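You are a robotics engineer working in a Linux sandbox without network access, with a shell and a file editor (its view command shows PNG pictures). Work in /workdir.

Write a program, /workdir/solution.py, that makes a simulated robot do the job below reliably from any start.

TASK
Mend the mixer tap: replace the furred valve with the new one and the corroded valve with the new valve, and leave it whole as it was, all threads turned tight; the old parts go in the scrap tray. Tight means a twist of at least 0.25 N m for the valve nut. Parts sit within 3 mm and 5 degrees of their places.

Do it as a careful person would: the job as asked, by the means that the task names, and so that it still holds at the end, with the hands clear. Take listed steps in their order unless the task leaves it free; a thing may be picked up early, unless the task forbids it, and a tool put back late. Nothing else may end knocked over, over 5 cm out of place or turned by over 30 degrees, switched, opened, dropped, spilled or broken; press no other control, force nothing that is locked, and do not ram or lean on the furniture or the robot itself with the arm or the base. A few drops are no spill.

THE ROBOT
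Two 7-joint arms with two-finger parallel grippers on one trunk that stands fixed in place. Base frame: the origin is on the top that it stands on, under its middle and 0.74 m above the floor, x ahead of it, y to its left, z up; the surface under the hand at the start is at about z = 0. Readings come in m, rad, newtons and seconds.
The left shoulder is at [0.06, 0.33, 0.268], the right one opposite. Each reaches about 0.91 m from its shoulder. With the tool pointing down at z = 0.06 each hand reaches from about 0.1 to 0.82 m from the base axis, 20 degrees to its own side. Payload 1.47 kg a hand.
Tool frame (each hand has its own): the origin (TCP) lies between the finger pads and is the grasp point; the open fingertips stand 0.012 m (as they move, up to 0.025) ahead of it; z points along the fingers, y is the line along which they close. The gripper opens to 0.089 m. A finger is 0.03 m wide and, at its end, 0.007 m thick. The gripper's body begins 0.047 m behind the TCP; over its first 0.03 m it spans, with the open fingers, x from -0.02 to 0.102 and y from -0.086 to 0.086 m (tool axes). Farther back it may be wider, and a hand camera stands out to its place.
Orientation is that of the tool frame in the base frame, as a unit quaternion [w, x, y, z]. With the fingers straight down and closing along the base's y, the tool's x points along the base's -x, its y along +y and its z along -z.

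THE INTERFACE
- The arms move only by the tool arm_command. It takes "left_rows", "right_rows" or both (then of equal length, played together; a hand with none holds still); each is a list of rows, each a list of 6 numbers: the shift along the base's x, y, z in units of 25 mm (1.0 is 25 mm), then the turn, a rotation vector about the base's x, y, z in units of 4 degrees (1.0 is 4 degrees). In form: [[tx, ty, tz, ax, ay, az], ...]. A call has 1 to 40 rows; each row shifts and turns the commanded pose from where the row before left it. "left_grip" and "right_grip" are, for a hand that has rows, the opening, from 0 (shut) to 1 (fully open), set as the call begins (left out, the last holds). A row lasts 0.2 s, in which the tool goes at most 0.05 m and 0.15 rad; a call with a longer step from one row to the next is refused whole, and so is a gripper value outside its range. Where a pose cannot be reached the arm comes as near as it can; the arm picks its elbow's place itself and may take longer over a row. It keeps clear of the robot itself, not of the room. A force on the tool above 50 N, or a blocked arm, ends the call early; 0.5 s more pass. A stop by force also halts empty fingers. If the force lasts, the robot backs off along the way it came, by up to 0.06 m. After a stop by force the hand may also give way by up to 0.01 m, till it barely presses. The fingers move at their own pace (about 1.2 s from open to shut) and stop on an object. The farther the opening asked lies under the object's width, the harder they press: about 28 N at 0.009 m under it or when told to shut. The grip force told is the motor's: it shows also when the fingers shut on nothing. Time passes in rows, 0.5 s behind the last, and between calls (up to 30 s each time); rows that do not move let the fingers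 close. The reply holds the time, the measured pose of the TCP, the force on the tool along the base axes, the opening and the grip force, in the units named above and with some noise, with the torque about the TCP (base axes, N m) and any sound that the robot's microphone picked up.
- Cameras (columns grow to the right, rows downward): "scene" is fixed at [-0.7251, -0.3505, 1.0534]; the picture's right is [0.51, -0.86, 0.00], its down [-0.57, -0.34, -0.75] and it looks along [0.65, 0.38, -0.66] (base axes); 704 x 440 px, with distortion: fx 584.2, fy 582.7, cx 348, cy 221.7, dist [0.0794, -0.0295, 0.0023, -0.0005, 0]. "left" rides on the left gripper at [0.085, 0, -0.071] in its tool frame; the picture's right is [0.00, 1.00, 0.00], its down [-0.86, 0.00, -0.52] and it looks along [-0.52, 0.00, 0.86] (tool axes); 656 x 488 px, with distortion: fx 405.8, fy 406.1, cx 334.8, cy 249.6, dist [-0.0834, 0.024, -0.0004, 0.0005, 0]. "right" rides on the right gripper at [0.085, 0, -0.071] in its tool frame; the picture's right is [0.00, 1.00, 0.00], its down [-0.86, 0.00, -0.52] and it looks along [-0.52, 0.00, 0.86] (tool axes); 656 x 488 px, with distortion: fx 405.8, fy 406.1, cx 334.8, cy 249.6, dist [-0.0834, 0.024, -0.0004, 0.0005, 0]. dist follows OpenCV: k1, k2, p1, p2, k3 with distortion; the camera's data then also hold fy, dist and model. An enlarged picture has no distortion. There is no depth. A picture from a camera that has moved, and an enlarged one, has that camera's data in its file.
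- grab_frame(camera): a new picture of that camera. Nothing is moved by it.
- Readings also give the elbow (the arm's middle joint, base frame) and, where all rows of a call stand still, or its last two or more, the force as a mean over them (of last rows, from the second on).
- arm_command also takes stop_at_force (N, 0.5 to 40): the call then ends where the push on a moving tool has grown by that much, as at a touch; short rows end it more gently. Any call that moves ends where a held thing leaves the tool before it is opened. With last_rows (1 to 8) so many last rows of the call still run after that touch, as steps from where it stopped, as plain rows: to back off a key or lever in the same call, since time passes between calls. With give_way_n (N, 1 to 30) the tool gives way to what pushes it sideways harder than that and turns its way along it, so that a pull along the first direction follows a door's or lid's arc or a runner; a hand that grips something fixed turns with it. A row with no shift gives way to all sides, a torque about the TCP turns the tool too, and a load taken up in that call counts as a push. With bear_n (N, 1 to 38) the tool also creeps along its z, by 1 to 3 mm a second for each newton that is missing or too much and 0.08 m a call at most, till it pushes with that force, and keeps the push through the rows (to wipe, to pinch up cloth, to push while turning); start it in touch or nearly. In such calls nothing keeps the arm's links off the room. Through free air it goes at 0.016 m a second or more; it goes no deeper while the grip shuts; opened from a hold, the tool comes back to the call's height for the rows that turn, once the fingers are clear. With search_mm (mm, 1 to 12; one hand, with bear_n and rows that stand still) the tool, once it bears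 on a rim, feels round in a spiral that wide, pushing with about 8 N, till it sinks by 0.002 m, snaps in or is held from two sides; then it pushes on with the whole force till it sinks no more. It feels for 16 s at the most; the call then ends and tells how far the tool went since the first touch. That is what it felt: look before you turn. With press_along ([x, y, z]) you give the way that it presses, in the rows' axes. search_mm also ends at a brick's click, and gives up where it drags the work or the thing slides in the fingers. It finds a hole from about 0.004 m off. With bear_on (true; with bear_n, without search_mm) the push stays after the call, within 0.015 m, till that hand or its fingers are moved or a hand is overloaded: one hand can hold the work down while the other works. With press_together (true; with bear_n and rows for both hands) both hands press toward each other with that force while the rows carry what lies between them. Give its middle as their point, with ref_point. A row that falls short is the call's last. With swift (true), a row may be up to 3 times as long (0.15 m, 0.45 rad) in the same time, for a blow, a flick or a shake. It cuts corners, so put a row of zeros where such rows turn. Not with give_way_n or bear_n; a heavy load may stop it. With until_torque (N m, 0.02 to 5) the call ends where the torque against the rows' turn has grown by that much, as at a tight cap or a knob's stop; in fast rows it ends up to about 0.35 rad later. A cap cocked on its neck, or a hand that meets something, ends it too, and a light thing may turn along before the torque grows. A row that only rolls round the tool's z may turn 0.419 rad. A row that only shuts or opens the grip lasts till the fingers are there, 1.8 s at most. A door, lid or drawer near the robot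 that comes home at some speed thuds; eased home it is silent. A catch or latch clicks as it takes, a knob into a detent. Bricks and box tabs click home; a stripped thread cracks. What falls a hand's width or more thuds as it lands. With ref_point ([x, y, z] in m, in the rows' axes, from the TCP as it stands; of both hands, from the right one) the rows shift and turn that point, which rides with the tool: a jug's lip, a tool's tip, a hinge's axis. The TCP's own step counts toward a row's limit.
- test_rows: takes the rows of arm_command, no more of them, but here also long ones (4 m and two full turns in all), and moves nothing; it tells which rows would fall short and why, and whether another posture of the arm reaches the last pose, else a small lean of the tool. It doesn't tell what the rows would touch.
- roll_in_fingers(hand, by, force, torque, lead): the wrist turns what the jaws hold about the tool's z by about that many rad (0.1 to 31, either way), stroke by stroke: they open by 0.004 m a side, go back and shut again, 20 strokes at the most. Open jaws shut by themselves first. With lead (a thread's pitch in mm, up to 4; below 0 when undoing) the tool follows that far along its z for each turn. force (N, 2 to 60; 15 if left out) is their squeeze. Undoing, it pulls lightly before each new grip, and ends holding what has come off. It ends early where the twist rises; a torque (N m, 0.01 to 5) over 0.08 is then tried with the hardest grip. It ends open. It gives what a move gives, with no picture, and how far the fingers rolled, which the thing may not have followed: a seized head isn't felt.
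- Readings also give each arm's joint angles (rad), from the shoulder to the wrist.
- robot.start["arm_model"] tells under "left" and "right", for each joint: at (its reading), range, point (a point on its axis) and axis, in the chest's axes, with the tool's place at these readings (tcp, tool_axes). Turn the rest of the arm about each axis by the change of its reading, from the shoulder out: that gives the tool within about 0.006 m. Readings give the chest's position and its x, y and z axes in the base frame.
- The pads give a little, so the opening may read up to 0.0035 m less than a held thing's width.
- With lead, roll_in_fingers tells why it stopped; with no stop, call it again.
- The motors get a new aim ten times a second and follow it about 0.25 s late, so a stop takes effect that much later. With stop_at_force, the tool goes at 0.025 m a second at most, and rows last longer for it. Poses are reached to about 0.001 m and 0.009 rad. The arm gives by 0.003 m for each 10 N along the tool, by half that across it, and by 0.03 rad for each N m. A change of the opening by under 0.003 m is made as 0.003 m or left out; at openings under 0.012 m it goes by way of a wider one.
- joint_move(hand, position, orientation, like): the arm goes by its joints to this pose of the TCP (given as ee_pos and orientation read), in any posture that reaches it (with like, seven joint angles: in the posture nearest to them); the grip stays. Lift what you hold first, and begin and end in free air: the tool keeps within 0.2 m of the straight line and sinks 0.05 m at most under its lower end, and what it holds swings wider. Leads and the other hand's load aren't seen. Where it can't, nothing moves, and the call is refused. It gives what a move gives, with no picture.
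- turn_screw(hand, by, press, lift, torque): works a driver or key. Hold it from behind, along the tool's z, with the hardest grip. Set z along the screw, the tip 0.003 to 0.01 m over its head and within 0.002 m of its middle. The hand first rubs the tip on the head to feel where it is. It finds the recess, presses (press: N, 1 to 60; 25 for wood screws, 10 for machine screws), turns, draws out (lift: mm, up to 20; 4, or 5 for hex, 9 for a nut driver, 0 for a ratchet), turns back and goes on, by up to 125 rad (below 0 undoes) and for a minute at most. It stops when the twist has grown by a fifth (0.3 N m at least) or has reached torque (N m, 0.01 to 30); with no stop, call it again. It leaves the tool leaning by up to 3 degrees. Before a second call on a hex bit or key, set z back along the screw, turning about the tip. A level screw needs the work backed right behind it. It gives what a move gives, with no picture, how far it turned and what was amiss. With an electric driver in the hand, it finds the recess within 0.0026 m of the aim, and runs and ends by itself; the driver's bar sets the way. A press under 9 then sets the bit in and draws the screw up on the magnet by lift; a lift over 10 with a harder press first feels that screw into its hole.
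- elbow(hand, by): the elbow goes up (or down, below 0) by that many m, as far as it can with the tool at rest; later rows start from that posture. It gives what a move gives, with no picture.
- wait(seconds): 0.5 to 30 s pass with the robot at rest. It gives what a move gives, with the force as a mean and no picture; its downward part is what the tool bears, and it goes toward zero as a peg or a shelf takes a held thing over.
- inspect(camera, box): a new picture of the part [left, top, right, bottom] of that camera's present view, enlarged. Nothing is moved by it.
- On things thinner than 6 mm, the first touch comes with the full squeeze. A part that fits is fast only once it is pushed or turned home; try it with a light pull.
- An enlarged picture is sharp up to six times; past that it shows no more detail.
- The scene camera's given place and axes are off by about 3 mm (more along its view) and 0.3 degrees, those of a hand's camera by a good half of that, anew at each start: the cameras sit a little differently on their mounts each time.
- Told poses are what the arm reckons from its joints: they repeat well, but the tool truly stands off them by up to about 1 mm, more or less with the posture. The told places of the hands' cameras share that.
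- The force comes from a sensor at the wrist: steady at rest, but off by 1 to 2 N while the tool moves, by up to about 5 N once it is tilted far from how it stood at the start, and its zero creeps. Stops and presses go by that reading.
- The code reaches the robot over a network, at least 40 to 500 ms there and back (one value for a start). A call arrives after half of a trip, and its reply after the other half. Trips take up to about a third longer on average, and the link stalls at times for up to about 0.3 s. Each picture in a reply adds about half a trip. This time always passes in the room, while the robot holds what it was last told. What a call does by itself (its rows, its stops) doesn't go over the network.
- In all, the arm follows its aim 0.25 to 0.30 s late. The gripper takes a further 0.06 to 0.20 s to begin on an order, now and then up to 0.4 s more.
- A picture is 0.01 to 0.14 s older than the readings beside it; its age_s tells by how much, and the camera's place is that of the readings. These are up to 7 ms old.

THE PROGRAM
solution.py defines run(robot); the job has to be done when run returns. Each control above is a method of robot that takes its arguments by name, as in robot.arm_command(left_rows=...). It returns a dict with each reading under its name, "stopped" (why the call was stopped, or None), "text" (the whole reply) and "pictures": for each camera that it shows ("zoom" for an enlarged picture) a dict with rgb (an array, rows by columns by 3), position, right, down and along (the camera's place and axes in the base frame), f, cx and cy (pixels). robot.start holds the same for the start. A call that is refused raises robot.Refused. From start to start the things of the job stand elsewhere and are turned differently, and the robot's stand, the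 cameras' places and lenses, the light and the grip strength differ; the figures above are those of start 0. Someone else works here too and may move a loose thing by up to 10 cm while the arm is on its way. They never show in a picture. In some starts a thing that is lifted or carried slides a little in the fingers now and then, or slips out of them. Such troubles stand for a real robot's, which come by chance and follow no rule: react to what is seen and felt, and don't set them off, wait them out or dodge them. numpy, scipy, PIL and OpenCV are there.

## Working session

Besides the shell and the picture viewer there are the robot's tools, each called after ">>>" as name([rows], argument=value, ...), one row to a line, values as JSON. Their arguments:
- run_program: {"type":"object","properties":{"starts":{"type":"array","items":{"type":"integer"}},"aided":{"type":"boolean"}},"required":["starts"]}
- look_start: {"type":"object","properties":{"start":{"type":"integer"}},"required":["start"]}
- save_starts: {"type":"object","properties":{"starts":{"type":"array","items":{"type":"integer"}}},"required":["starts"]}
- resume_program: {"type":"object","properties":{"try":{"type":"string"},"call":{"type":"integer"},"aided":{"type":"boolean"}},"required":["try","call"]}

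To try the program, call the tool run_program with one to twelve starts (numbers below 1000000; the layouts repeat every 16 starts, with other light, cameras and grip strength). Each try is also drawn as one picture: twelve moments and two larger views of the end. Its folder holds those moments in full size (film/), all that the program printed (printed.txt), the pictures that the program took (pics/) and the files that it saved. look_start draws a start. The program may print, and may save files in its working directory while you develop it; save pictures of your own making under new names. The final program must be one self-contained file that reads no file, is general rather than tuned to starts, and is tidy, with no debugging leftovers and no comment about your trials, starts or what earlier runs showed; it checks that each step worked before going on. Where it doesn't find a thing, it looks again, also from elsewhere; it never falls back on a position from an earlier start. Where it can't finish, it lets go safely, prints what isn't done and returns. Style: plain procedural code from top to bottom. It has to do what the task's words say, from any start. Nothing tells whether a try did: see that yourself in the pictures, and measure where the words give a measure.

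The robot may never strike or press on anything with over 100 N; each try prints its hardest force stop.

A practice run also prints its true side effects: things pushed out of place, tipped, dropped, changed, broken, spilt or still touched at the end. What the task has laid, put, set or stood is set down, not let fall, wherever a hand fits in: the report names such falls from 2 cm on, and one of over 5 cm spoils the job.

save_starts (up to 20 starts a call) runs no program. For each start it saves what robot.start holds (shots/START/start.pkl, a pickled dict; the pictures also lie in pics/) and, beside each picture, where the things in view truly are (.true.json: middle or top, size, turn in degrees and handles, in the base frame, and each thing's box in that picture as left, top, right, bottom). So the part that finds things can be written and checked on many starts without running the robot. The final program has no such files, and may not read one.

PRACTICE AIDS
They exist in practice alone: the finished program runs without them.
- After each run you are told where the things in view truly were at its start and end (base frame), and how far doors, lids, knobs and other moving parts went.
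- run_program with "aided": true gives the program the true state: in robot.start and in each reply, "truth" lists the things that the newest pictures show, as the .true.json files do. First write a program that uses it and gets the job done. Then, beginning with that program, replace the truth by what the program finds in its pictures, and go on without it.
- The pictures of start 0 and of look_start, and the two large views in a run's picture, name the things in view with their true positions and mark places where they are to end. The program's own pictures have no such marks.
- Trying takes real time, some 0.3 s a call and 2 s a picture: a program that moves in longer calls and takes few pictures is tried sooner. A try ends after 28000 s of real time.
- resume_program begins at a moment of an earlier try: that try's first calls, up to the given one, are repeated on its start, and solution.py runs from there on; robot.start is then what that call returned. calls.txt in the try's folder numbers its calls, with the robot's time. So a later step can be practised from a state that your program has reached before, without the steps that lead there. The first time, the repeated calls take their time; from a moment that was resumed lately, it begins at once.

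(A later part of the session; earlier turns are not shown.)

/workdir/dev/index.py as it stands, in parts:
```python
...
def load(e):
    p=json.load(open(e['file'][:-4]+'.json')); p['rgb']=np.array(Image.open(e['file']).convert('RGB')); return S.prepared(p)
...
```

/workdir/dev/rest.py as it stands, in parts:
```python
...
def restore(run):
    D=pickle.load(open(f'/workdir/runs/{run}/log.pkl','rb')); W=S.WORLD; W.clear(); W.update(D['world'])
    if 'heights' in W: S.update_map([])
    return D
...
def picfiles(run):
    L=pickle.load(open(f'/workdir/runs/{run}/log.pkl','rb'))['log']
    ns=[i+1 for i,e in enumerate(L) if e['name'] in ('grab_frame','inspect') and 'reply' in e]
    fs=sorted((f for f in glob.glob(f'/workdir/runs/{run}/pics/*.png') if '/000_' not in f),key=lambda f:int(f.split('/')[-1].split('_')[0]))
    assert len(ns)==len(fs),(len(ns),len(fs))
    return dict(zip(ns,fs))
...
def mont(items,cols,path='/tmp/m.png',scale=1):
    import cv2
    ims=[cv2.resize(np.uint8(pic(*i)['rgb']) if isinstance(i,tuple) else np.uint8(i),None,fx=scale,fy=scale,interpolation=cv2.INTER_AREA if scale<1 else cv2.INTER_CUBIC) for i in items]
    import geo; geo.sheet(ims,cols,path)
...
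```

```bash
cd /workdir && ls; ls dev; cat build.sh; cat dev/tail.py; cat dev/drops.py; cat dev/ev.sh; ls tries 2>/dev/null | tail -5
```

```text
build.sh
dev
old
pics
runs
shots
solution.py
src
start0
a1.py
a2.py
a3.py
b1.py
b2.py
b3.py
b4.py
b5.py
b6.py
c0.py
c1.py
c10.py
c11.py
c2.py
c3.py
c4.py
c5.py
c6.py
c7.py
c8.py
c9.py
dataset.py
drops.py
e1.py
e10.py
e11.py
e12.py
e13.py
e14.py
e2.py
e3.py
e4.py
e5.py
e6.py
e7.py
e8.py
e9.py
ev.sh
geo.py
index.py
kin0.py
lib.py
m.png
m2.png
mock.py
mont.py
probe.py
rest.py
s1.py
s2.py
s3.py
s4.py
s5.py
s6.py
s7.py
scenes0.png
scenes1.png
sum.sh
t1.py
t2.py
t3.py
tail.py
vis0.py
x.py
#!/bin/sh
cd /workdir
if [ "$1" = final ]; then cat src/*.py > solution.py; else cat src/*.py dev/tail.py $1 > solution.py; fi
python3 -c "import solution"


# ---- dev only
import pickle as _pk, time as _tm, sys as _sys, traceback as _tb
_run, _call, _fit_place, _seek, _play, _identify, _sightings = run, call, fit_place, seek, play, identify, sightings
_LOG = []; _T = {'truth': []}; _DROP = np.random.default_rng(1); _SEEKS = []
DEV_INHAND = False; DEV_DROP = 0.0; DEV_MAXDROPS = 8; DEV_TILT = 0.0; DEV_EACH = 9
def _who():
    f = _sys._getframe(2); names = []
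    while f and len(names) < 9:
        n = f.f_code.co_name
        if n in ('_run', 'run'): break
        if n not in ('play', 'call', '<listcomp>', '<genexpr>', 'persist', 'mend', '_w', 'follow', 'swing', 'take') and n not in names[-1:]: names.append(n)
        f = f.f_back
    return '<'.join(names[:4])
def _near(mid, kind):
    c = [t for t in _T['truth'] if 'centre' in t and kind in t['name'] and 'block' not in t['name'] and (kind != 'valve' or 'nut' not in t['name'])]
    return min(c, key=lambda t: np.linalg.norm(np.array(t['centre']) - mid), default=None)
def call(name, **a):
    n = len(_LOG) + 1
    try: r = _call(name, **a)
    except Exception as e:
        _LOG.append(dict(name=name, args=a, refused=str(e))); print('  %d %s REFUSED %s' % (n, name, e)); raise
    if r.get('truth'): _T['truth'] = r['truth']
    _LOG.append(dict(name=name, args=a, who=_who(), reply={k: v for k, v in r.items() if k != 'pictures'},
                     held={h: {k: v for k, v in p.items()} for h, p in WORLD['held'].items()}, parts=[dict(p) for p in WORLD['parts']] if name == 'grab_frame' else None,
                     err={h: e.copy() for h, e in WORLD['camera_error'].items()}, tray=WORLD.get('tray')))
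    note = ' | '.join(l for l in r['text'].split('\n') if not l.startswith(('left_', 'right_', 't:', 'chest', 'left joints', 'right joints')))
    note = note.replace('the force on the tool changed by as much as was asked', 'touch').split('; the commanded')[0]
    if name == 'test_rows':
        if 'short' in r['text']: print('  %d test %s' % (n, r['text'][:230]))
    elif name in ('grab_frame', 'inspect'): print('  %d pic %s %s' % (n, a['camera'], _who()))
    else:
        h = a.get('hand') or ('left' if 'left_rows' in a else 'right'); p = here(h)
        print('  %d %s %.0f %s [%.4f %.4f %.4f %.0f %.0f] j3 %.2f F%s Tz %.2f op %.4f g %.0f %s %s' % (n, h[0], r.get('t', 0), 'JM' if name == 'joint_move' else len(a.get(h + '_rows', [])), *p[:3], *np.degrees(p[3:]), reading(h, 'joint angles')[2], str(reading(h, 'force').tolist()).replace(',', ''), reading(h, 'wrist_torque')[2], reading(h, 'opening'), reading(h, 'grasp_force'), _who(), note[:150]))
    return r
def fit_place(picture, part, reach):
    f, s = _fit_place(picture, part, reach)
    if 'name' in part:
        mid = middle(dict(part, foot=f)); t = _near(mid, part['kind'])
        print('   FIT', part['name'], mid.round(4), 'score %.2f' % s, 'truth', t and (t['name'], t['centre'], t['tilt']))
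    return f, s
def identify(pictures, part, spot):
    fits = _identify(pictures, part, spot)
    s, q = max(fits, key=lambda f: f[0], default=(0, None))
    print('   IDENT', len(pictures), spot.round(3), '%.2f' % s, q and (middle(q).round(3), q['axis'].round(2), q['place']))
    return fits
def sightings(picture, kind):
    found = _sightings(picture, kind)
    print('   sight', *['%.2f%s' % (s, p.round(2)) for s, p in found[:4]])
    return found
def seek(part):
    n0, lost_at = len(_LOG), part['misses'][-1].copy()
    try: _seek(part)
    finally:
        _SEEKS.append(dict(first=n0 + 1, last=len(_LOG), lost_at=lost_at, part=dict(part)))
        t = _near(middle(part), part['kind'])
        print('   SEEK', part['name'], 'lost at', lost_at.round(3), '->', part['place'], middle(part).round(4), 'tilt %.0f' % np.degrees(np.arccos(np.clip(part['axis'][2], -1, 1))), 'truth', t and (t['name'], t['centre'], t['tilt'], t['yaw']))
def play(hand, rows, opening=None, **options):
    part = WORLD['held'].get(hand)
    if part and len(rows) > 1 and _T.get('drops', 0) < DEV_MAXDROPS and part.get('drops', 0) < DEV_EACH and _DROP.random() < DEV_DROP and 'bear_n' not in options:
        k = _DROP.integers(1, len(rows))
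        if not _play(hand, rows[:k], opening, **options)['stopped']:
            if DEV_TILT and _DROP.random() < DEV_TILT and room_gap(here(hand)[None, :3] + [[0, 0, 0]])[0] > 0.06 and here(hand)[2] > 0.09:
                turn_ = _DROP.normal(0, 1, 3) * [1, 1, 0]
                _call('arm_command', **{hand + '_rows': [row(0 * UP, 0.12 * unit(turn_))] * 4}); _LOG.append(dict(name='tilt'))
            _T['drops'] = _T.get('drops', 0) + 1; part['drops'] = part.get('drops', 0) + 1
            call('arm_command', **{hand + '_rows': [STILL] * 3, hand + '_grip': (reading(hand, 'opening') + 0.012) / FULL_OPENING})
            print('   DROP', part['name'], here(hand).round(3))
            check_hold(dict(text='left the tool'))
    return _play(hand, rows, opening, **options)
def _inhand(hand, tag):
    part = WORLD['held'].get(hand)
    if not part: return
    call('grab_frame', camera=hand); axes = orientation(hand).as_matrix(); p = here(hand)[:3]
    t = _near(p + axes @ part['grasp'], part['kind'])
    if t: print('   INHAND', tag, part['name'], 'true mid', (1000 * (np.array(t['centre']) - p) @ axes).round(1), 'thought', (1000 * part['grasp']).round(1), 'tilt', t['tilt'], t['name'])
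def _after(name, tag):
    f = globals()[name]
    def _w(hand, *a, **k):
        r = f(hand, *a, **k); _inhand(hand, tag); return r
    globals()[name] = _w
def run(robot):
    global _DROP
    np.set_printoptions(suppress=True, linewidth=200, precision=4)
    _DROP = np.random.default_rng(int(robot.start['pictures']['scene']['rgb'].sum()))
    if robot.start.get('truth') and DEV_INHAND:
        _after('carry_over', 'arrived')
    try:
        _run(robot)
    except Exception:
        _tb.print_exc(file=_sys.stdout)
    _pk.dump(dict(log=_LOG, seeks=_SEEKS, start={k: v for k, v in robot.start.items() if k != 'pictures'}, world={k: v for k, v in WORLD.items() if k not in ('robot', 'clutter')}), open('log.pkl', 'wb'))
    print('cpu %.0f' % _tm.process_time()); print(' ' * 2500)


DEV_DROP = 0.2; DEV_MAXDROPS = 9; DEV_TILT = 0.5; DEV_EACH = 1
#!/bin/sh
for d in /workdir/runs/$1*; do echo "== $(basename $d)"; grep -v "^  [0-9]\|FIT\|sight\|^ *$\|INHAND" $d/printed.txt | sed -e "s/slipped out of the fingers/slip/; s/array//g; s/lost at \[[^]]*\]//; s/  */ /g" | awk '/IDENT/{for(i=1;i<=NF;i++) if($i ~ /]$/){printf "id%s ", $(i+1); break}; next} /DROP/{printf "D "; next} /SEEK/{sub(/ SEEK [a-z]* [a-z]*/,""); print; next} {printf "%s | ", $0}' | cut -c1-230; echo; done
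```

```bash
cd /workdir && cat dev/mock.py; cat dev/rest.py
```

```text
import pickle,sys,time,types,numpy as np,glob
from scipy.spatial.transform import Rotation as R
S=types.ModuleType('S'); exec(compile(''.join(open(f).read() for f in sorted(glob.glob('/workdir/src/*.py'))),'solution.py','exec'),S.__dict__)
np.set_printoptions(suppress=True,precision=3,linewidth=200)
class Robot:
    class Refused(Exception): pass
    def __init__(s,start): s.start=start; s.now={k:v for k,v in start.items() if k.startswith(('left','right'))}; s.n=0; s.rows=0; s.maxz=[]
    def rep(s,text=''): s.n+=1; return dict(s.now,text=text,stopped=None)
    def put(s,h,p,q):
        s.now[h+'_ee_pos']=list(p); s.now[h+'_orientation']=list(np.roll(q.as_quat(),1)); S.WORLD['now'].update(s.now)
        s.now[h+'_joint angles']=list(S.posture(h,S.here(h)[None])[0][0])
    def arm_command(s,**a):
        h='left' if 'left_rows' in a else 'right'; p=np.array(s.now[h+'_ee_pos']); q=R.from_quat(np.roll(s.now[h+'_orientation'],-1))
        for r in a[h+'_rows']:
            assert np.linalg.norm(r[:3])*0.025<=0.05 and (np.radians(4*np.linalg.norm(r[3:]))<=0.15 or (np.linalg.norm(r[3:5])<0.3 and np.radians(4*abs(r[5]))<0.41)),r
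            p=p+0.025*np.array(r[:3]); q=R.from_rotvec(np.radians(4*np.array(r[3:])))*q; s.rows+=1
        if h+'_grip' in a: s.now[h+'_opening']=a[h+'_grip']*0.089 or s.width
        s.put(h,p,q); return s.rep()
    def joint_move(s,hand,position,orientation,like): s.put(hand,position,R.from_quat(np.roll(orientation,-1))); return s.rep()
    def test_rows(s,**a): return s.rep('every row is in reach')
def wrap(name,pre=None,post=None):
    f=getattr(S,name)
    def g(*a,**k):
        if pre: pre(*a,**k)
        r=f(*a,**k)
        if post: post(r,*a,**k)
        return r
    setattr(S,name,g)
def setup(s):
    D=pickle.load(open(f'/workdir/runs/024_start{s}/log.pkl','rb')); W=S.WORLD; W.clear(); w=D['world']; rb=Robot(D['start'])
    W.update(robot=rb,now=dict(rb.now),parts=[],columns=[],held={},dice=np.random.default_rng(0),camera_error={h:np.zeros(3) for h in S.HANDS},**{k:w[k] for k in ('tap_origin','tap_yaw','tray','heights','bare')})
    S.list_columns(); S.update_map([])
    first=next(e for e in D['log'] if e.get('parts') and 'measure_column' in e['who'])
    for p in first['parts']:
        if p['name']=='new valve': W['parts'].append(S.standing('valve',p['foot'],name='new valve'))
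    rb.now.update({k:v for k,v in first['reply'].items() if k.startswith(('left','right'))}); W['now'].update(rb.now)
    return rb
S.snap=lambda h:None; S.look_again=lambda h,p:None; S.bare_reach=lambda *a:np.ones((1,1)); S.see_tray=lambda p:None
S.map_round=lambda p:None; S.fit_place=lambda pic,part,r:(part['foot'],2); S.flat_yaw=lambda p,h,g:g; S.press_cap=lambda *a:None; S.holds_fast=lambda *a:True
def _sd(hand,column,yaws):
    del S.WORLD['held'][hand]; column['nut'].update(place='tap',foot=S.seat_point(column,'nut')); S.straight(hand,S.hovering('nut',S.here(hand))); return True
S.screw_down=_sd
wrap('close_on',pre=lambda h,p,pose,w:setattr(S.WORLD['robot'],'width',w))
wrap('unscrew',pre=lambda h,c:(setattr(S.WORLD['robot'],'width',0.0385),print(' stroke %.0f'%np.degrees(np.ptp(S.turning_yaws(h,c))),end='')))
wrap('pick_up',post=lambda g,part,*a:print(' | %s %s c%.0f s%d%s'%(part['name'],g['hand'][0],g['cost'],g['stops'],'' if not any(g['style']) else ' (%.0f,%d,%g)'%(np.degrees(g['style'][0]),*g['style'][1:])),end=''))
wrap('let_go',pre=lambda h,place,z:place=='bench' and print(' ->%s'%S.here(h)[:2].round(2),end=''))
wrap('route',post=lambda r,h,g,*a:r is None and print(' NOROUTE',h[0],g,end=''))
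if __name__=='__main__':
  for s in map(int,sys.argv[1:]):
    t=time.time(); rb=setup(s); print('\n==',s,end='')
    try:
        for c in S.WORLD['columns']: S.mend(c)
        for h in S.HANDS: S.stand_back(h)
    except S.Trouble as e: print('\nTROUBLE',e)
    print('\n  calls',rb.n,'rows',rb.rows,'%.0f s'%(time.time()-t))
import pickle,sys,numpy as np,json
sys.path.insert(0,'/workdir')
import solution as S
from scipy import ndimage
from PIL import Image
np.set_printoptions(suppress=True,precision=3,linewidth=200)
def restore(run):
    D=pickle.load(open(f'/workdir/runs/{run}/log.pkl','rb')); W=S.WORLD; W.clear(); W.update(D['world'])
    if 'heights' in W: S.update_map([])
    return D
import glob,functools
@functools.lru_cache(None)
def picfiles(run):
    L=pickle.load(open(f'/workdir/runs/{run}/log.pkl','rb'))['log']
    ns=[i+1 for i,e in enumerate(L) if e['name'] in ('grab_frame','inspect') and 'reply' in e]
    fs=sorted((f for f in glob.glob(f'/workdir/runs/{run}/pics/*.png') if '/000_' not in f),key=lambda f:int(f.split('/')[-1].split('_')[0]))
    assert len(ns)==len(fs),(len(ns),len(fs))
    return dict(zip(ns,fs))
def pic(run,n,err=0.0):
    f=picfiles(run)[n]
    p=json.load(open(f[:-4]+'.json')); p['rgb']=np.array(Image.open(f).convert('RGB'))
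    return S.prepared(p,err)
def mont(items,cols,path='/tmp/m.png',scale=1):
    import cv2
    ims=[cv2.resize(np.uint8(pic(*i)['rgb']) if isinstance(i,tuple) else np.uint8(i),None,fx=scale,fy=scale,interpolation=cv2.INTER_AREA if scale<1 else cv2.INTER_CUBIC) for i in items]
    import geo; geo.sheet(ims,cols,path)
def at_call(D,n):
    W=S.WORLD
    for e in D['log'][:n]:
        if 'reply' in e: W['now'].update({k:v for k,v in e['reply'].items() if k.startswith(S.HANDS)})
        if e.get('parts'): W['parts']=e['parts']
        if 'held' in e: W['held']=e['held']
```

```bash
cd /workdir && ls runs | tail -12; tail -30 runs/028_start49/printed.txt | cut -c1-260
```

```text
027_start23
027_start25
027_start28
027_start29
027_start30
027_start40
027_start53
028_start49
028_start55
028_start58
028_start64
029_start49
  740 l 1458 25 [0.2065 -0.2896 0.1304 -105 -0] j3 0.00 F[0.1 -0.9 0.2] Tz -0.01 op 0.0624 g 0 feel_down<close_on<pick_up<strip head pan, tilt: [-0.578, 1.168] | stops so far: 3
  741 l 1460 1 [0.2065 -0.2897 0.1305 -105 -0] j3 0.00 F[0.0 -1.0 0.4] Tz -0.01 op 0.0472 g 27 set_jaws<close_on<pick_up<strip head pan, tilt: [-0.578, 1.168] | stops so far: 3
  742 l 1463 11 [0.2064 -0.2894 0.1535 -105 -0] j3 0.01 F[0.0 -1.0 -0.6] Tz -0.02 op 0.0472 g 28 straight<pick_up<strip head pan, tilt: [-0.578, 1.168] | stops so far: 3
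  743 l 1465 5 [0.2066 -0.2893 0.2035 -105 -0] j3 0.01 F[0.1 -1.1 -0.7] Tz -0.01 op 0.0472 g 27 straight<pick_up<strip head pan, tilt: [-0.578, 1.168] | stops so far: 3
  745 l 1470 18 [0.4800 -0.1502 0.1583 -45 0] j3 -0.21 F[0.0 -1.0 0.2] Tz -0.01 op 0.0280 g 1 travel<park<strip head pan, tilt: [-0.578, 1.168] | heard: thud | stops so far: 3 | stopped in row 18 (left hand): the held thing left the tool
  746 l 1472 1 [0.4799 -0.1502 0.1582 -45 0] j3 -0.21 F[0.1 -1.0 -0.1] Tz -0.01 op 0.0621 g 0 set_jaws<check_hold<travel<park head pan, tilt: [-0.578, 1.168] | stops so far: 3
  747 l 1474 3 [0.4802 -0.1502 0.2203 -45 0] j3 -0.21 F[0.0 -1.1 -0.1] Tz -0.02 op 0.0621 g 0 straight<check_hold<travel<park head pan, tilt: [-0.578, 1.168] | stops so far: 3
the cold shroud slipped out of the fingers
  749 l 1477 7 [0.4617 -0.1189 0.2955 -60 31] j3 -0.16 F[-0.1 -0.8 -0.4] Tz 0.04 op 0.0888 g 0 travel<view<search<seek head pan, tilt: [-0.578, 1.168] | stops so far: 3
  750 pic left snap<view<search<seek
   sight 0.61[0.62 0.05 0.01] 0.25[ 0.29 -0.14  0.03] 0.24[ 0.52 -0.29  0.03] 0.20[ 0.52 -0.29  0.03]
  752 l 1484 12 [0.6216 0.0581 0.1333 -60 16] j3 -0.27 F[-0.1 -1.0 0.0] Tz 0.03 op 0.0888 g 0 travel<view<search<seek head pan, tilt: [-0.578, 1.168] | stops so far: 3
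  753 pic left snap<view<search<seek
  755 l 1491 25 [0.6217 0.0498 0.1323 60 16] j3 -0.73 F[0.2 -1.0 -0.1] Tz 0.02 op 0.0888 g 0 travel<view<search<seek head pan, tilt: [-0.578, 1.168] | stops so far: 3
  756 pic left snap<view<search<seek
   IDENT 3 [0.624 0.053 0.012] 0.92 (array([0.624, 0.051, 0.015]), array([0., 0., 1.]), 'bench')
   SEEK cold shroud lost at [ 0.48 -0.15  0.  ] -> bench [0.6245 0.0508 0.0152] tilt 0 truth ('tap shroud', [0.623, 0.052, 0.015], 0, -12.0)
  758 l 1501 12 [0.4625 0.1288 0.2803 60 -0] j3 -0.82 F[0.0 -1.1 -0.1] Tz -0.01 op 0.0528 g 0 travel<unscrew<strip head pan, tilt: [-0.578, 1.168] | stops so far: 3
  759 l 1504 JM [0.1627 -0.1080 0.2800 -118 -0] j3 0.05 F[0.1 -1.2 0.1] Tz -0.02 op 0.0528 g 0 travel<unscrew<strip head pan, tilt: [-0.578, 1.168] | stops so far: 3
  760 test left hand would fall short: row 10 (row 10: the arm would meet the other arm; short by 0.019 m and 0.0 rad; no clear posture reaches the last pose from here; it does with the tool turned by [-0.227, 0.122, 0.0] rad about the base 
  761 test left hand would fall short: row 17 (row 17: the arm would meet the other arm; short by 0.01 m and 0.017 rad; no clear posture reaches the last pose from here; it does with the tool turned by [-0.227, 0.122, 0.0] rad about the base
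  763 l 1508 5 [0.1985 0.0197 0.2805 -107 0] j3 -0.03 F[-0.2 -1.1 0.2] Tz -0.02 op 0.0528 g 0 retire<withdraw<travel<unscrew head pan, tilt: [-0.578, 1.168] | stops so far: 3
  764 l 1510 JM [0.3006 0.0897 0.2804 -94 -0] j3 0.01 F[0.0 -1.3 0.0] Tz -0.01 op 0.0528 g 0 retire<withdraw<travel<unscrew head pan, tilt: [-0.578, 1.168] | stops so far: 3
  766 l 1512 6 [0.2996 0.0893 0.3798 -86 0] j3 0.03 F[0.3 -1.0 -0.1] Tz -0.02 op 0.0528 g 0 retire<withdraw<travel<unscrew head pan, tilt: [-0.578, 1.168] | stops so far: 3
  768 l 1515 5 [0.2787 0.0697 0.3714 -91 -0] j3 0.07 F[0.2 -1.3 -0.3] Tz 0.00 op 0.0528 g 0 travel<unscrew<strip head pan, tilt: [-0.578, 1.168] | stops so far: 3
  769 l 1517 JM [0.1707 0.0088 0.3711 -112 0] j3 0.02 F[0.1 -1.0 0.0] Tz -0.01 op 0.0528 g 0 travel<unscrew<strip head pan, tilt: [-0.578, 1.168] | stops so far: 3
  770 test left hand would fall short: row 14 (row 14: the arm would meet the other arm; short by 0.014 m and 0.052 rad; no clear posture reaches the last pose from here; it does with the tool turned by [-0.227, 0.122, 0.0] rad about the bas
not finished: the nut cannot be reached
cpu 174
                                                                                                                                                                                                                                                                    
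```

```bash
cd /workdir && grep -n "^  76[01] test" runs/028_start49/printed.txt; python3 - <<'E'
import sys; sys.path.insert(0,'dev')
import pickle,numpy as np
np.set_printoptions(suppress=True,precision=3,linewidth=200)
D=pickle.load(open('runs/028_start49/log.pkl','rb'))
L=D['log']
for n in (760,761,770): print(L[n-1]['reply']['text'][:900]); print()
print({k:v for k,v in L[768]['reply'].items() if k.startswith(('left','right'))})
w=D['world']; print(w['tap_origin'],np.degrees(w['tap_yaw']),[c['axis'] for c in w['columns']])
E
grep -c . runs/028_start49/printed.txt; grep "unscrew" runs/028_start49/printed.txt | head -12 | cut -c1-200;  grep "unscrew" runs/024_start1/printed.txt | cut -c1-150 | awk 'NR<12 || NR>30' | head -50
```

```text
626:  760 test left hand would fall short: row 10 (row 10: the arm would meet the other arm; short by 0.019 m and 0.0 rad; no clear posture reaches the last pose from here; it does with the tool turned by [-0.227, 0.122, 0.0] rad about the base 
627:  761 test left hand would fall short: row 17 (row 17: the arm would meet the other arm; short by 0.01 m and 0.017 rad; no clear posture reaches the last pose from here; it does with the tool turned by [-0.227, 0.122, 0.0] rad about the base
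left hand would fall short: row 10 (row 10: the arm would meet the other arm; short by 0.019 m and 0.0 rad; no clear posture reaches the last pose from here; it does with the tool turned by [-0.227, 0.122, 0.0] rad about the base axes)

left hand would fall short: row 17 (row 17: the arm would meet the other arm; short by 0.01 m and 0.017 rad; no clear posture reaches the last pose from here; it does with the tool turned by [-0.227, 0.122, 0.0] rad about the base axes)

left hand would fall short: row 14 (row 14: the arm would meet the other arm; short by 0.014 m and 0.052 rad; no clear posture reaches the last pose from here; it does with the tool turned by [-0.227, 0.122, 0.0] rad about the base axes)

{'left_ee_pos': [0.1707, 0.0088, 0.3711], 'left_orientation': [-0.001, -0.559, 0.829, -0.003], 'left_force': [0.1, -1.0, 0.0], 'left_wrist_torque': [0.13, 0.0, -0.01], 'left_opening': 0.0528, 'left_grasp_force': 0.0, 'left_joint angles': [1.204, -0.459, 0.024, 2.07, 0.012, 1.525, -0.728], 'left_elbow': [0.0289, 0.407, 0.5538], 'right_ee_pos': [-0.4423, -0.6194, 0.3805], 'right_orientation': [0.001, 0.61, 0.792, 0.0], 'right_force': [-0.2, -0.1, 0.0], 'right_wrist_torque': [-0.03, -0.05, 0.0], 'right_opening': 0.0579, 'right_grasp_force': 0.0, 'right_joint angles': [-2.559, 0.443, -0.098, 1.011, 0.044, 1.689, 1.812], 'right_elbow': [-0.0869, -0.4208, 0.5099]}
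[ 0.208 -0.201  0.   ] -89.91228879799152 [array([ 0.206, -0.11 ,  0.   ]), array([ 0.206, -0.289,  0.   ])]
636
  119 l 208 18 [0.2063 -0.1094 0.1946 146 0] j3 0.41 F[0.2 -0.1 -0.1] Tz 0.00 op 0.0525 g 0 travel<unscrew<strip head pan, tilt: [-0.578, 1.168]
  121 l 214 22 [0.2065 -0.1095 0.1323 146 0] j3 0.41 F[0.2 -0.2 0.0] Tz 0.00 op 0.0525 g 0 feel_down<unscrew<strip head pan, tilt: [-0.578, 1.168]
  122 l 215 1 [0.2064 -0.1094 0.1323 146 0] j3 0.41 F[0.1 0.0 -0.1] Tz 0.00 op 0.0464 g 0 set_jaws<regrip_nut<unscrew<strip head pan, tilt: [-0.578, 1.168]
  123 l 216 1 [0.2064 -0.1094 0.1323 146 0] j3 0.41 F[0.1 -0.3 -0.1] Tz 0.00 op 0.0464 g 0 turn<regrip_nut<unscrew<strip head pan, tilt: [-0.578, 1.168]
  124 l 217 1 [0.2064 -0.1094 0.1323 146 0] j3 0.41 F[0.1 -0.2 0.0] Tz 0.00 op 0.0464 g 0 straight<regrip_nut<unscrew<strip head pan, tilt: [-0.578, 1.168]
  125 l 219 1 [0.2061 -0.1098 0.1323 146 -0] j3 0.42 F[0.0 -0.2 0.0] Tz -0.02 op 0.0387 g 27 set_jaws<regrip_nut<unscrew<strip head pan, tilt: [-0.578, 1.168]
  126 l 225 20 [0.2059 -0.1100 0.1338 71 -0] j3 0.20 F[0.6 -1.8 -2.8] Tz 0.03 op 0.0387 g 27 turn<unscrew<strip head pan, tilt: [-0.578, 1.168]
  127 l 226 11 [0.2059 -0.1100 0.1338 71 -0] j3 0.20 F[-0.3 0.9 0.1] Tz -0.03 op 0.0387 g 27 unscrew<strip head pan, tilt: [-0.578, 1.168] | stopped in row 5 (left hand): touch
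  128 l 228 1 [0.2058 -0.1101 0.1324 71 -0] j3 0.20 F[0.2 -0.2 0.1] Tz 0.00 op 0.0461 g 0 set_jaws<regrip_nut<unscrew<strip head pan, tilt: [-0.578, 1.168]
  129 l 232 14 [0.2055 -0.1091 0.1326 145 -0] j3 0.56 F[0.3 -0.3 -0.1] Tz 0.00 op 0.0461 g 0 turn<regrip_nut<unscrew<strip head pan, tilt: [-0.578, 1.168]
  130 l 233 1 [0.2070 -0.1100 0.1341 146 0] j3 0.56 F[0.2 -0.2 -0.1] Tz 0.00 op 0.0461 g 0 straight<regrip_nut<unscrew<strip head pan, tilt: [-0.578, 1.168]
  131 l 235 1 [0.2067 -0.1105 0.1343 146 0] j3 0.56 F[-0.8 -1.8 0.1] Tz -0.04 op 0.0387 g 28 set_jaws<regrip_nut<unscrew<strip head pan, tilt: [-0.578, 1.168]
  113 r 147 27 [0.2047 -0.1101 0.2099 -36 -0] j3 0.20 F[-0.4, 0.8, 0.6] Tz 0.01 op 0.0539 g 0 travel<unscrew<strip 
  115 r 153 25 [0.2049 -0.1102 0.1321 -35 0] j3 0.24 F[-0.3, 0.3, 0.9] Tz 0.01 op 0.0539 g 0 feel_down<unscrew<strip 
  116 r 154 1 [0.2052 -0.1100 0.1332 -35 0] j3 0.24 F[-0.2, 0.2, 0.8] Tz 0.01 op 0.0460 g 0 set_jaws<regrip_nut<unscrew<strip 
  117 r 155 1 [0.2051 -0.1101 0.1331 -35 0] j3 0.24 F[-0.2, 0.5, 0.8] Tz 0.01 op 0.0460 g 0 turn<regrip_nut<unscrew<strip 
  118 r 156 1 [0.2051 -0.1111 0.1320 -35 -0] j3 0.23 F[-0.5, 0.2, 0.2] Tz 0.00 op 0.0460 g 0 straight<regrip_nut<unscrew<strip 
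  119 r 158 1 [0.2054 -0.1100 0.1327 -35 -0] j3 0.23 F[-1.8, -1.5, 5.1] Tz 0.02 op 0.0387 g 27 set_jaws<regrip_nut<unscrew<strip 
  120 r 162 20 [0.2049 -0.1103 0.1338 -160 -0] j3 -0.62 F[-0.1, 6.5, -5.0] Tz 0.00 op 0.0387 g 28 turn<unscrew<strip 
  121 r 164 1 [0.2049 -0.1103 0.1337 -160 -0] j3 -0.62 F[-0.2, 0.4, 0.7] Tz 0.01 op 0.0460 g 0 set_jaws<regrip_nut<unscrew<strip 
  122 r 167 11 [0.2051 -0.1110 0.1369 -36 -0] j3 0.26 F[-0.3, 0.6, 0.7] Tz 0.01 op 0.0460 g 0 turn<regrip_nut<unscrew<strip 
  123 r 168 1 [0.2053 -0.1106 0.1334 -35 -0] j3 0.26 F[-0.4, 0.2, 0.6] Tz 0.01 op 0.0460 g 0 straight<regrip_nut<unscrew<strip 
  124 r 169 1 [0.2055 -0.1103 0.1337 -35 -0] j3 0.26 F[-0.5, 0.1, 1.2] Tz 0.02 op 0.0381 g 27 set_jaws<regrip_nut<unscrew<strip 
```

```bash
cd /workdir && dev/ev.sh 028_start55; ls runs/028_start55; grep -n "SEEK\|DROP" runs/028_start55/printed.txt | tail -4 | cut -c1-220
```

```text
== 028_start55
D the hot head slip | id1.14  -> bench [0.316 0.0745 0.0162] tilt 0 truth ('hot tap head', [0.318, 0.075, 0.016], 0, -81.0)
D the hot shroud slip |  -> loose [ 0.2039 -0.0106 0.1172] tilt 0 truth ('tap shroud', [0.213, -0.005, 0.136], 31, -72.0)
D the hot nut slip | id0.77  -> bench [0.2573 0.0943 0.0078] tilt 180 truth ('valve nut', [0.259, 0.095, 0.008], 180, 128.0)
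D the hot valve slip | id0.66  -> tray [ 0.202 -0.3611 0.016 ] tilt 90 truth ('furred valve', [0.203, -0.361, 0.016], 90, 120.0)
D the new valve slip |  -> loose [ 0.2039 -0.0106 0.121 ] tilt 0 truth ('new valve', [0.205, -0.01, 0.121], 0, -130.0)
D the cold shroud slip | id1.19  -> bench [ 0.4712 -0.0992 0.0152] tilt 0 truth ('tap shroud', [0.471, -0.1, 0.015], 0, -30.0)
D the cold nut slip |  -> loose [ 0.2046 -0.1894 0.116 ] tilt 0 truth None
the cold nut was not between the fingers |  -> loose [ 0.2046 -0.1894 0.116 ] tilt 0 truth None
the cold nut was not between the fingers | id0.23 id0.17  -> lost [ 0.2046 -0.1894 0.116 ] tilt 0 truth None
not finished: the right arm was stopped on its way | cpu 105 | 

calls.txt
film
film.png
log.pkl
pics
printed.txt
solution.py
474:   DROP cold nut [ 0.205 -0.19   0.254  1.208  0.476]
478:   SEEK cold nut lost at [ 0.205 -0.19   0.   ] -> loose [ 0.2046 -0.1894  0.116 ] tilt 0 truth None
487:   SEEK cold nut lost at [ 0.205 -0.189  0.   ] -> loose [ 0.2046 -0.1894  0.116 ] tilt 0 truth None
633:   SEEK cold nut lost at [ 0.205 -0.189  0.   ] -> lost [ 0.2046 -0.1894  0.116 ] tilt 0 truth None
```

```bash
cd /workdir && cp solution.py /tmp/solution_probe.py && ./build.sh && python3 - <<'E'
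import sys; sys.path.insert(0,'dev')
from rest import *
run='028_start55'
pf=picfiles(run); ns=sorted(pf)
D=restore(run)
print(D['seeks'][-1]['first'],D['seeks'][-1]['last'])
sel=[n for n in ns if D['seeks'][-1]['first']<=n<=D['seeks'][-1]['last']]
print(sel)
mont([(run,n) for n in sel[:6]],3,scale=0.8)
E
```

```text
580 742
[582, 585, 588, 591, 594, 597, 600, 606, 609, 612, 615, 621, 634, 640, 643, 651, 660, 665, 672, 679, 690, 693, 696, 699, 702, 705, 708, 715, 718, 723, 726, 732, 740]
```

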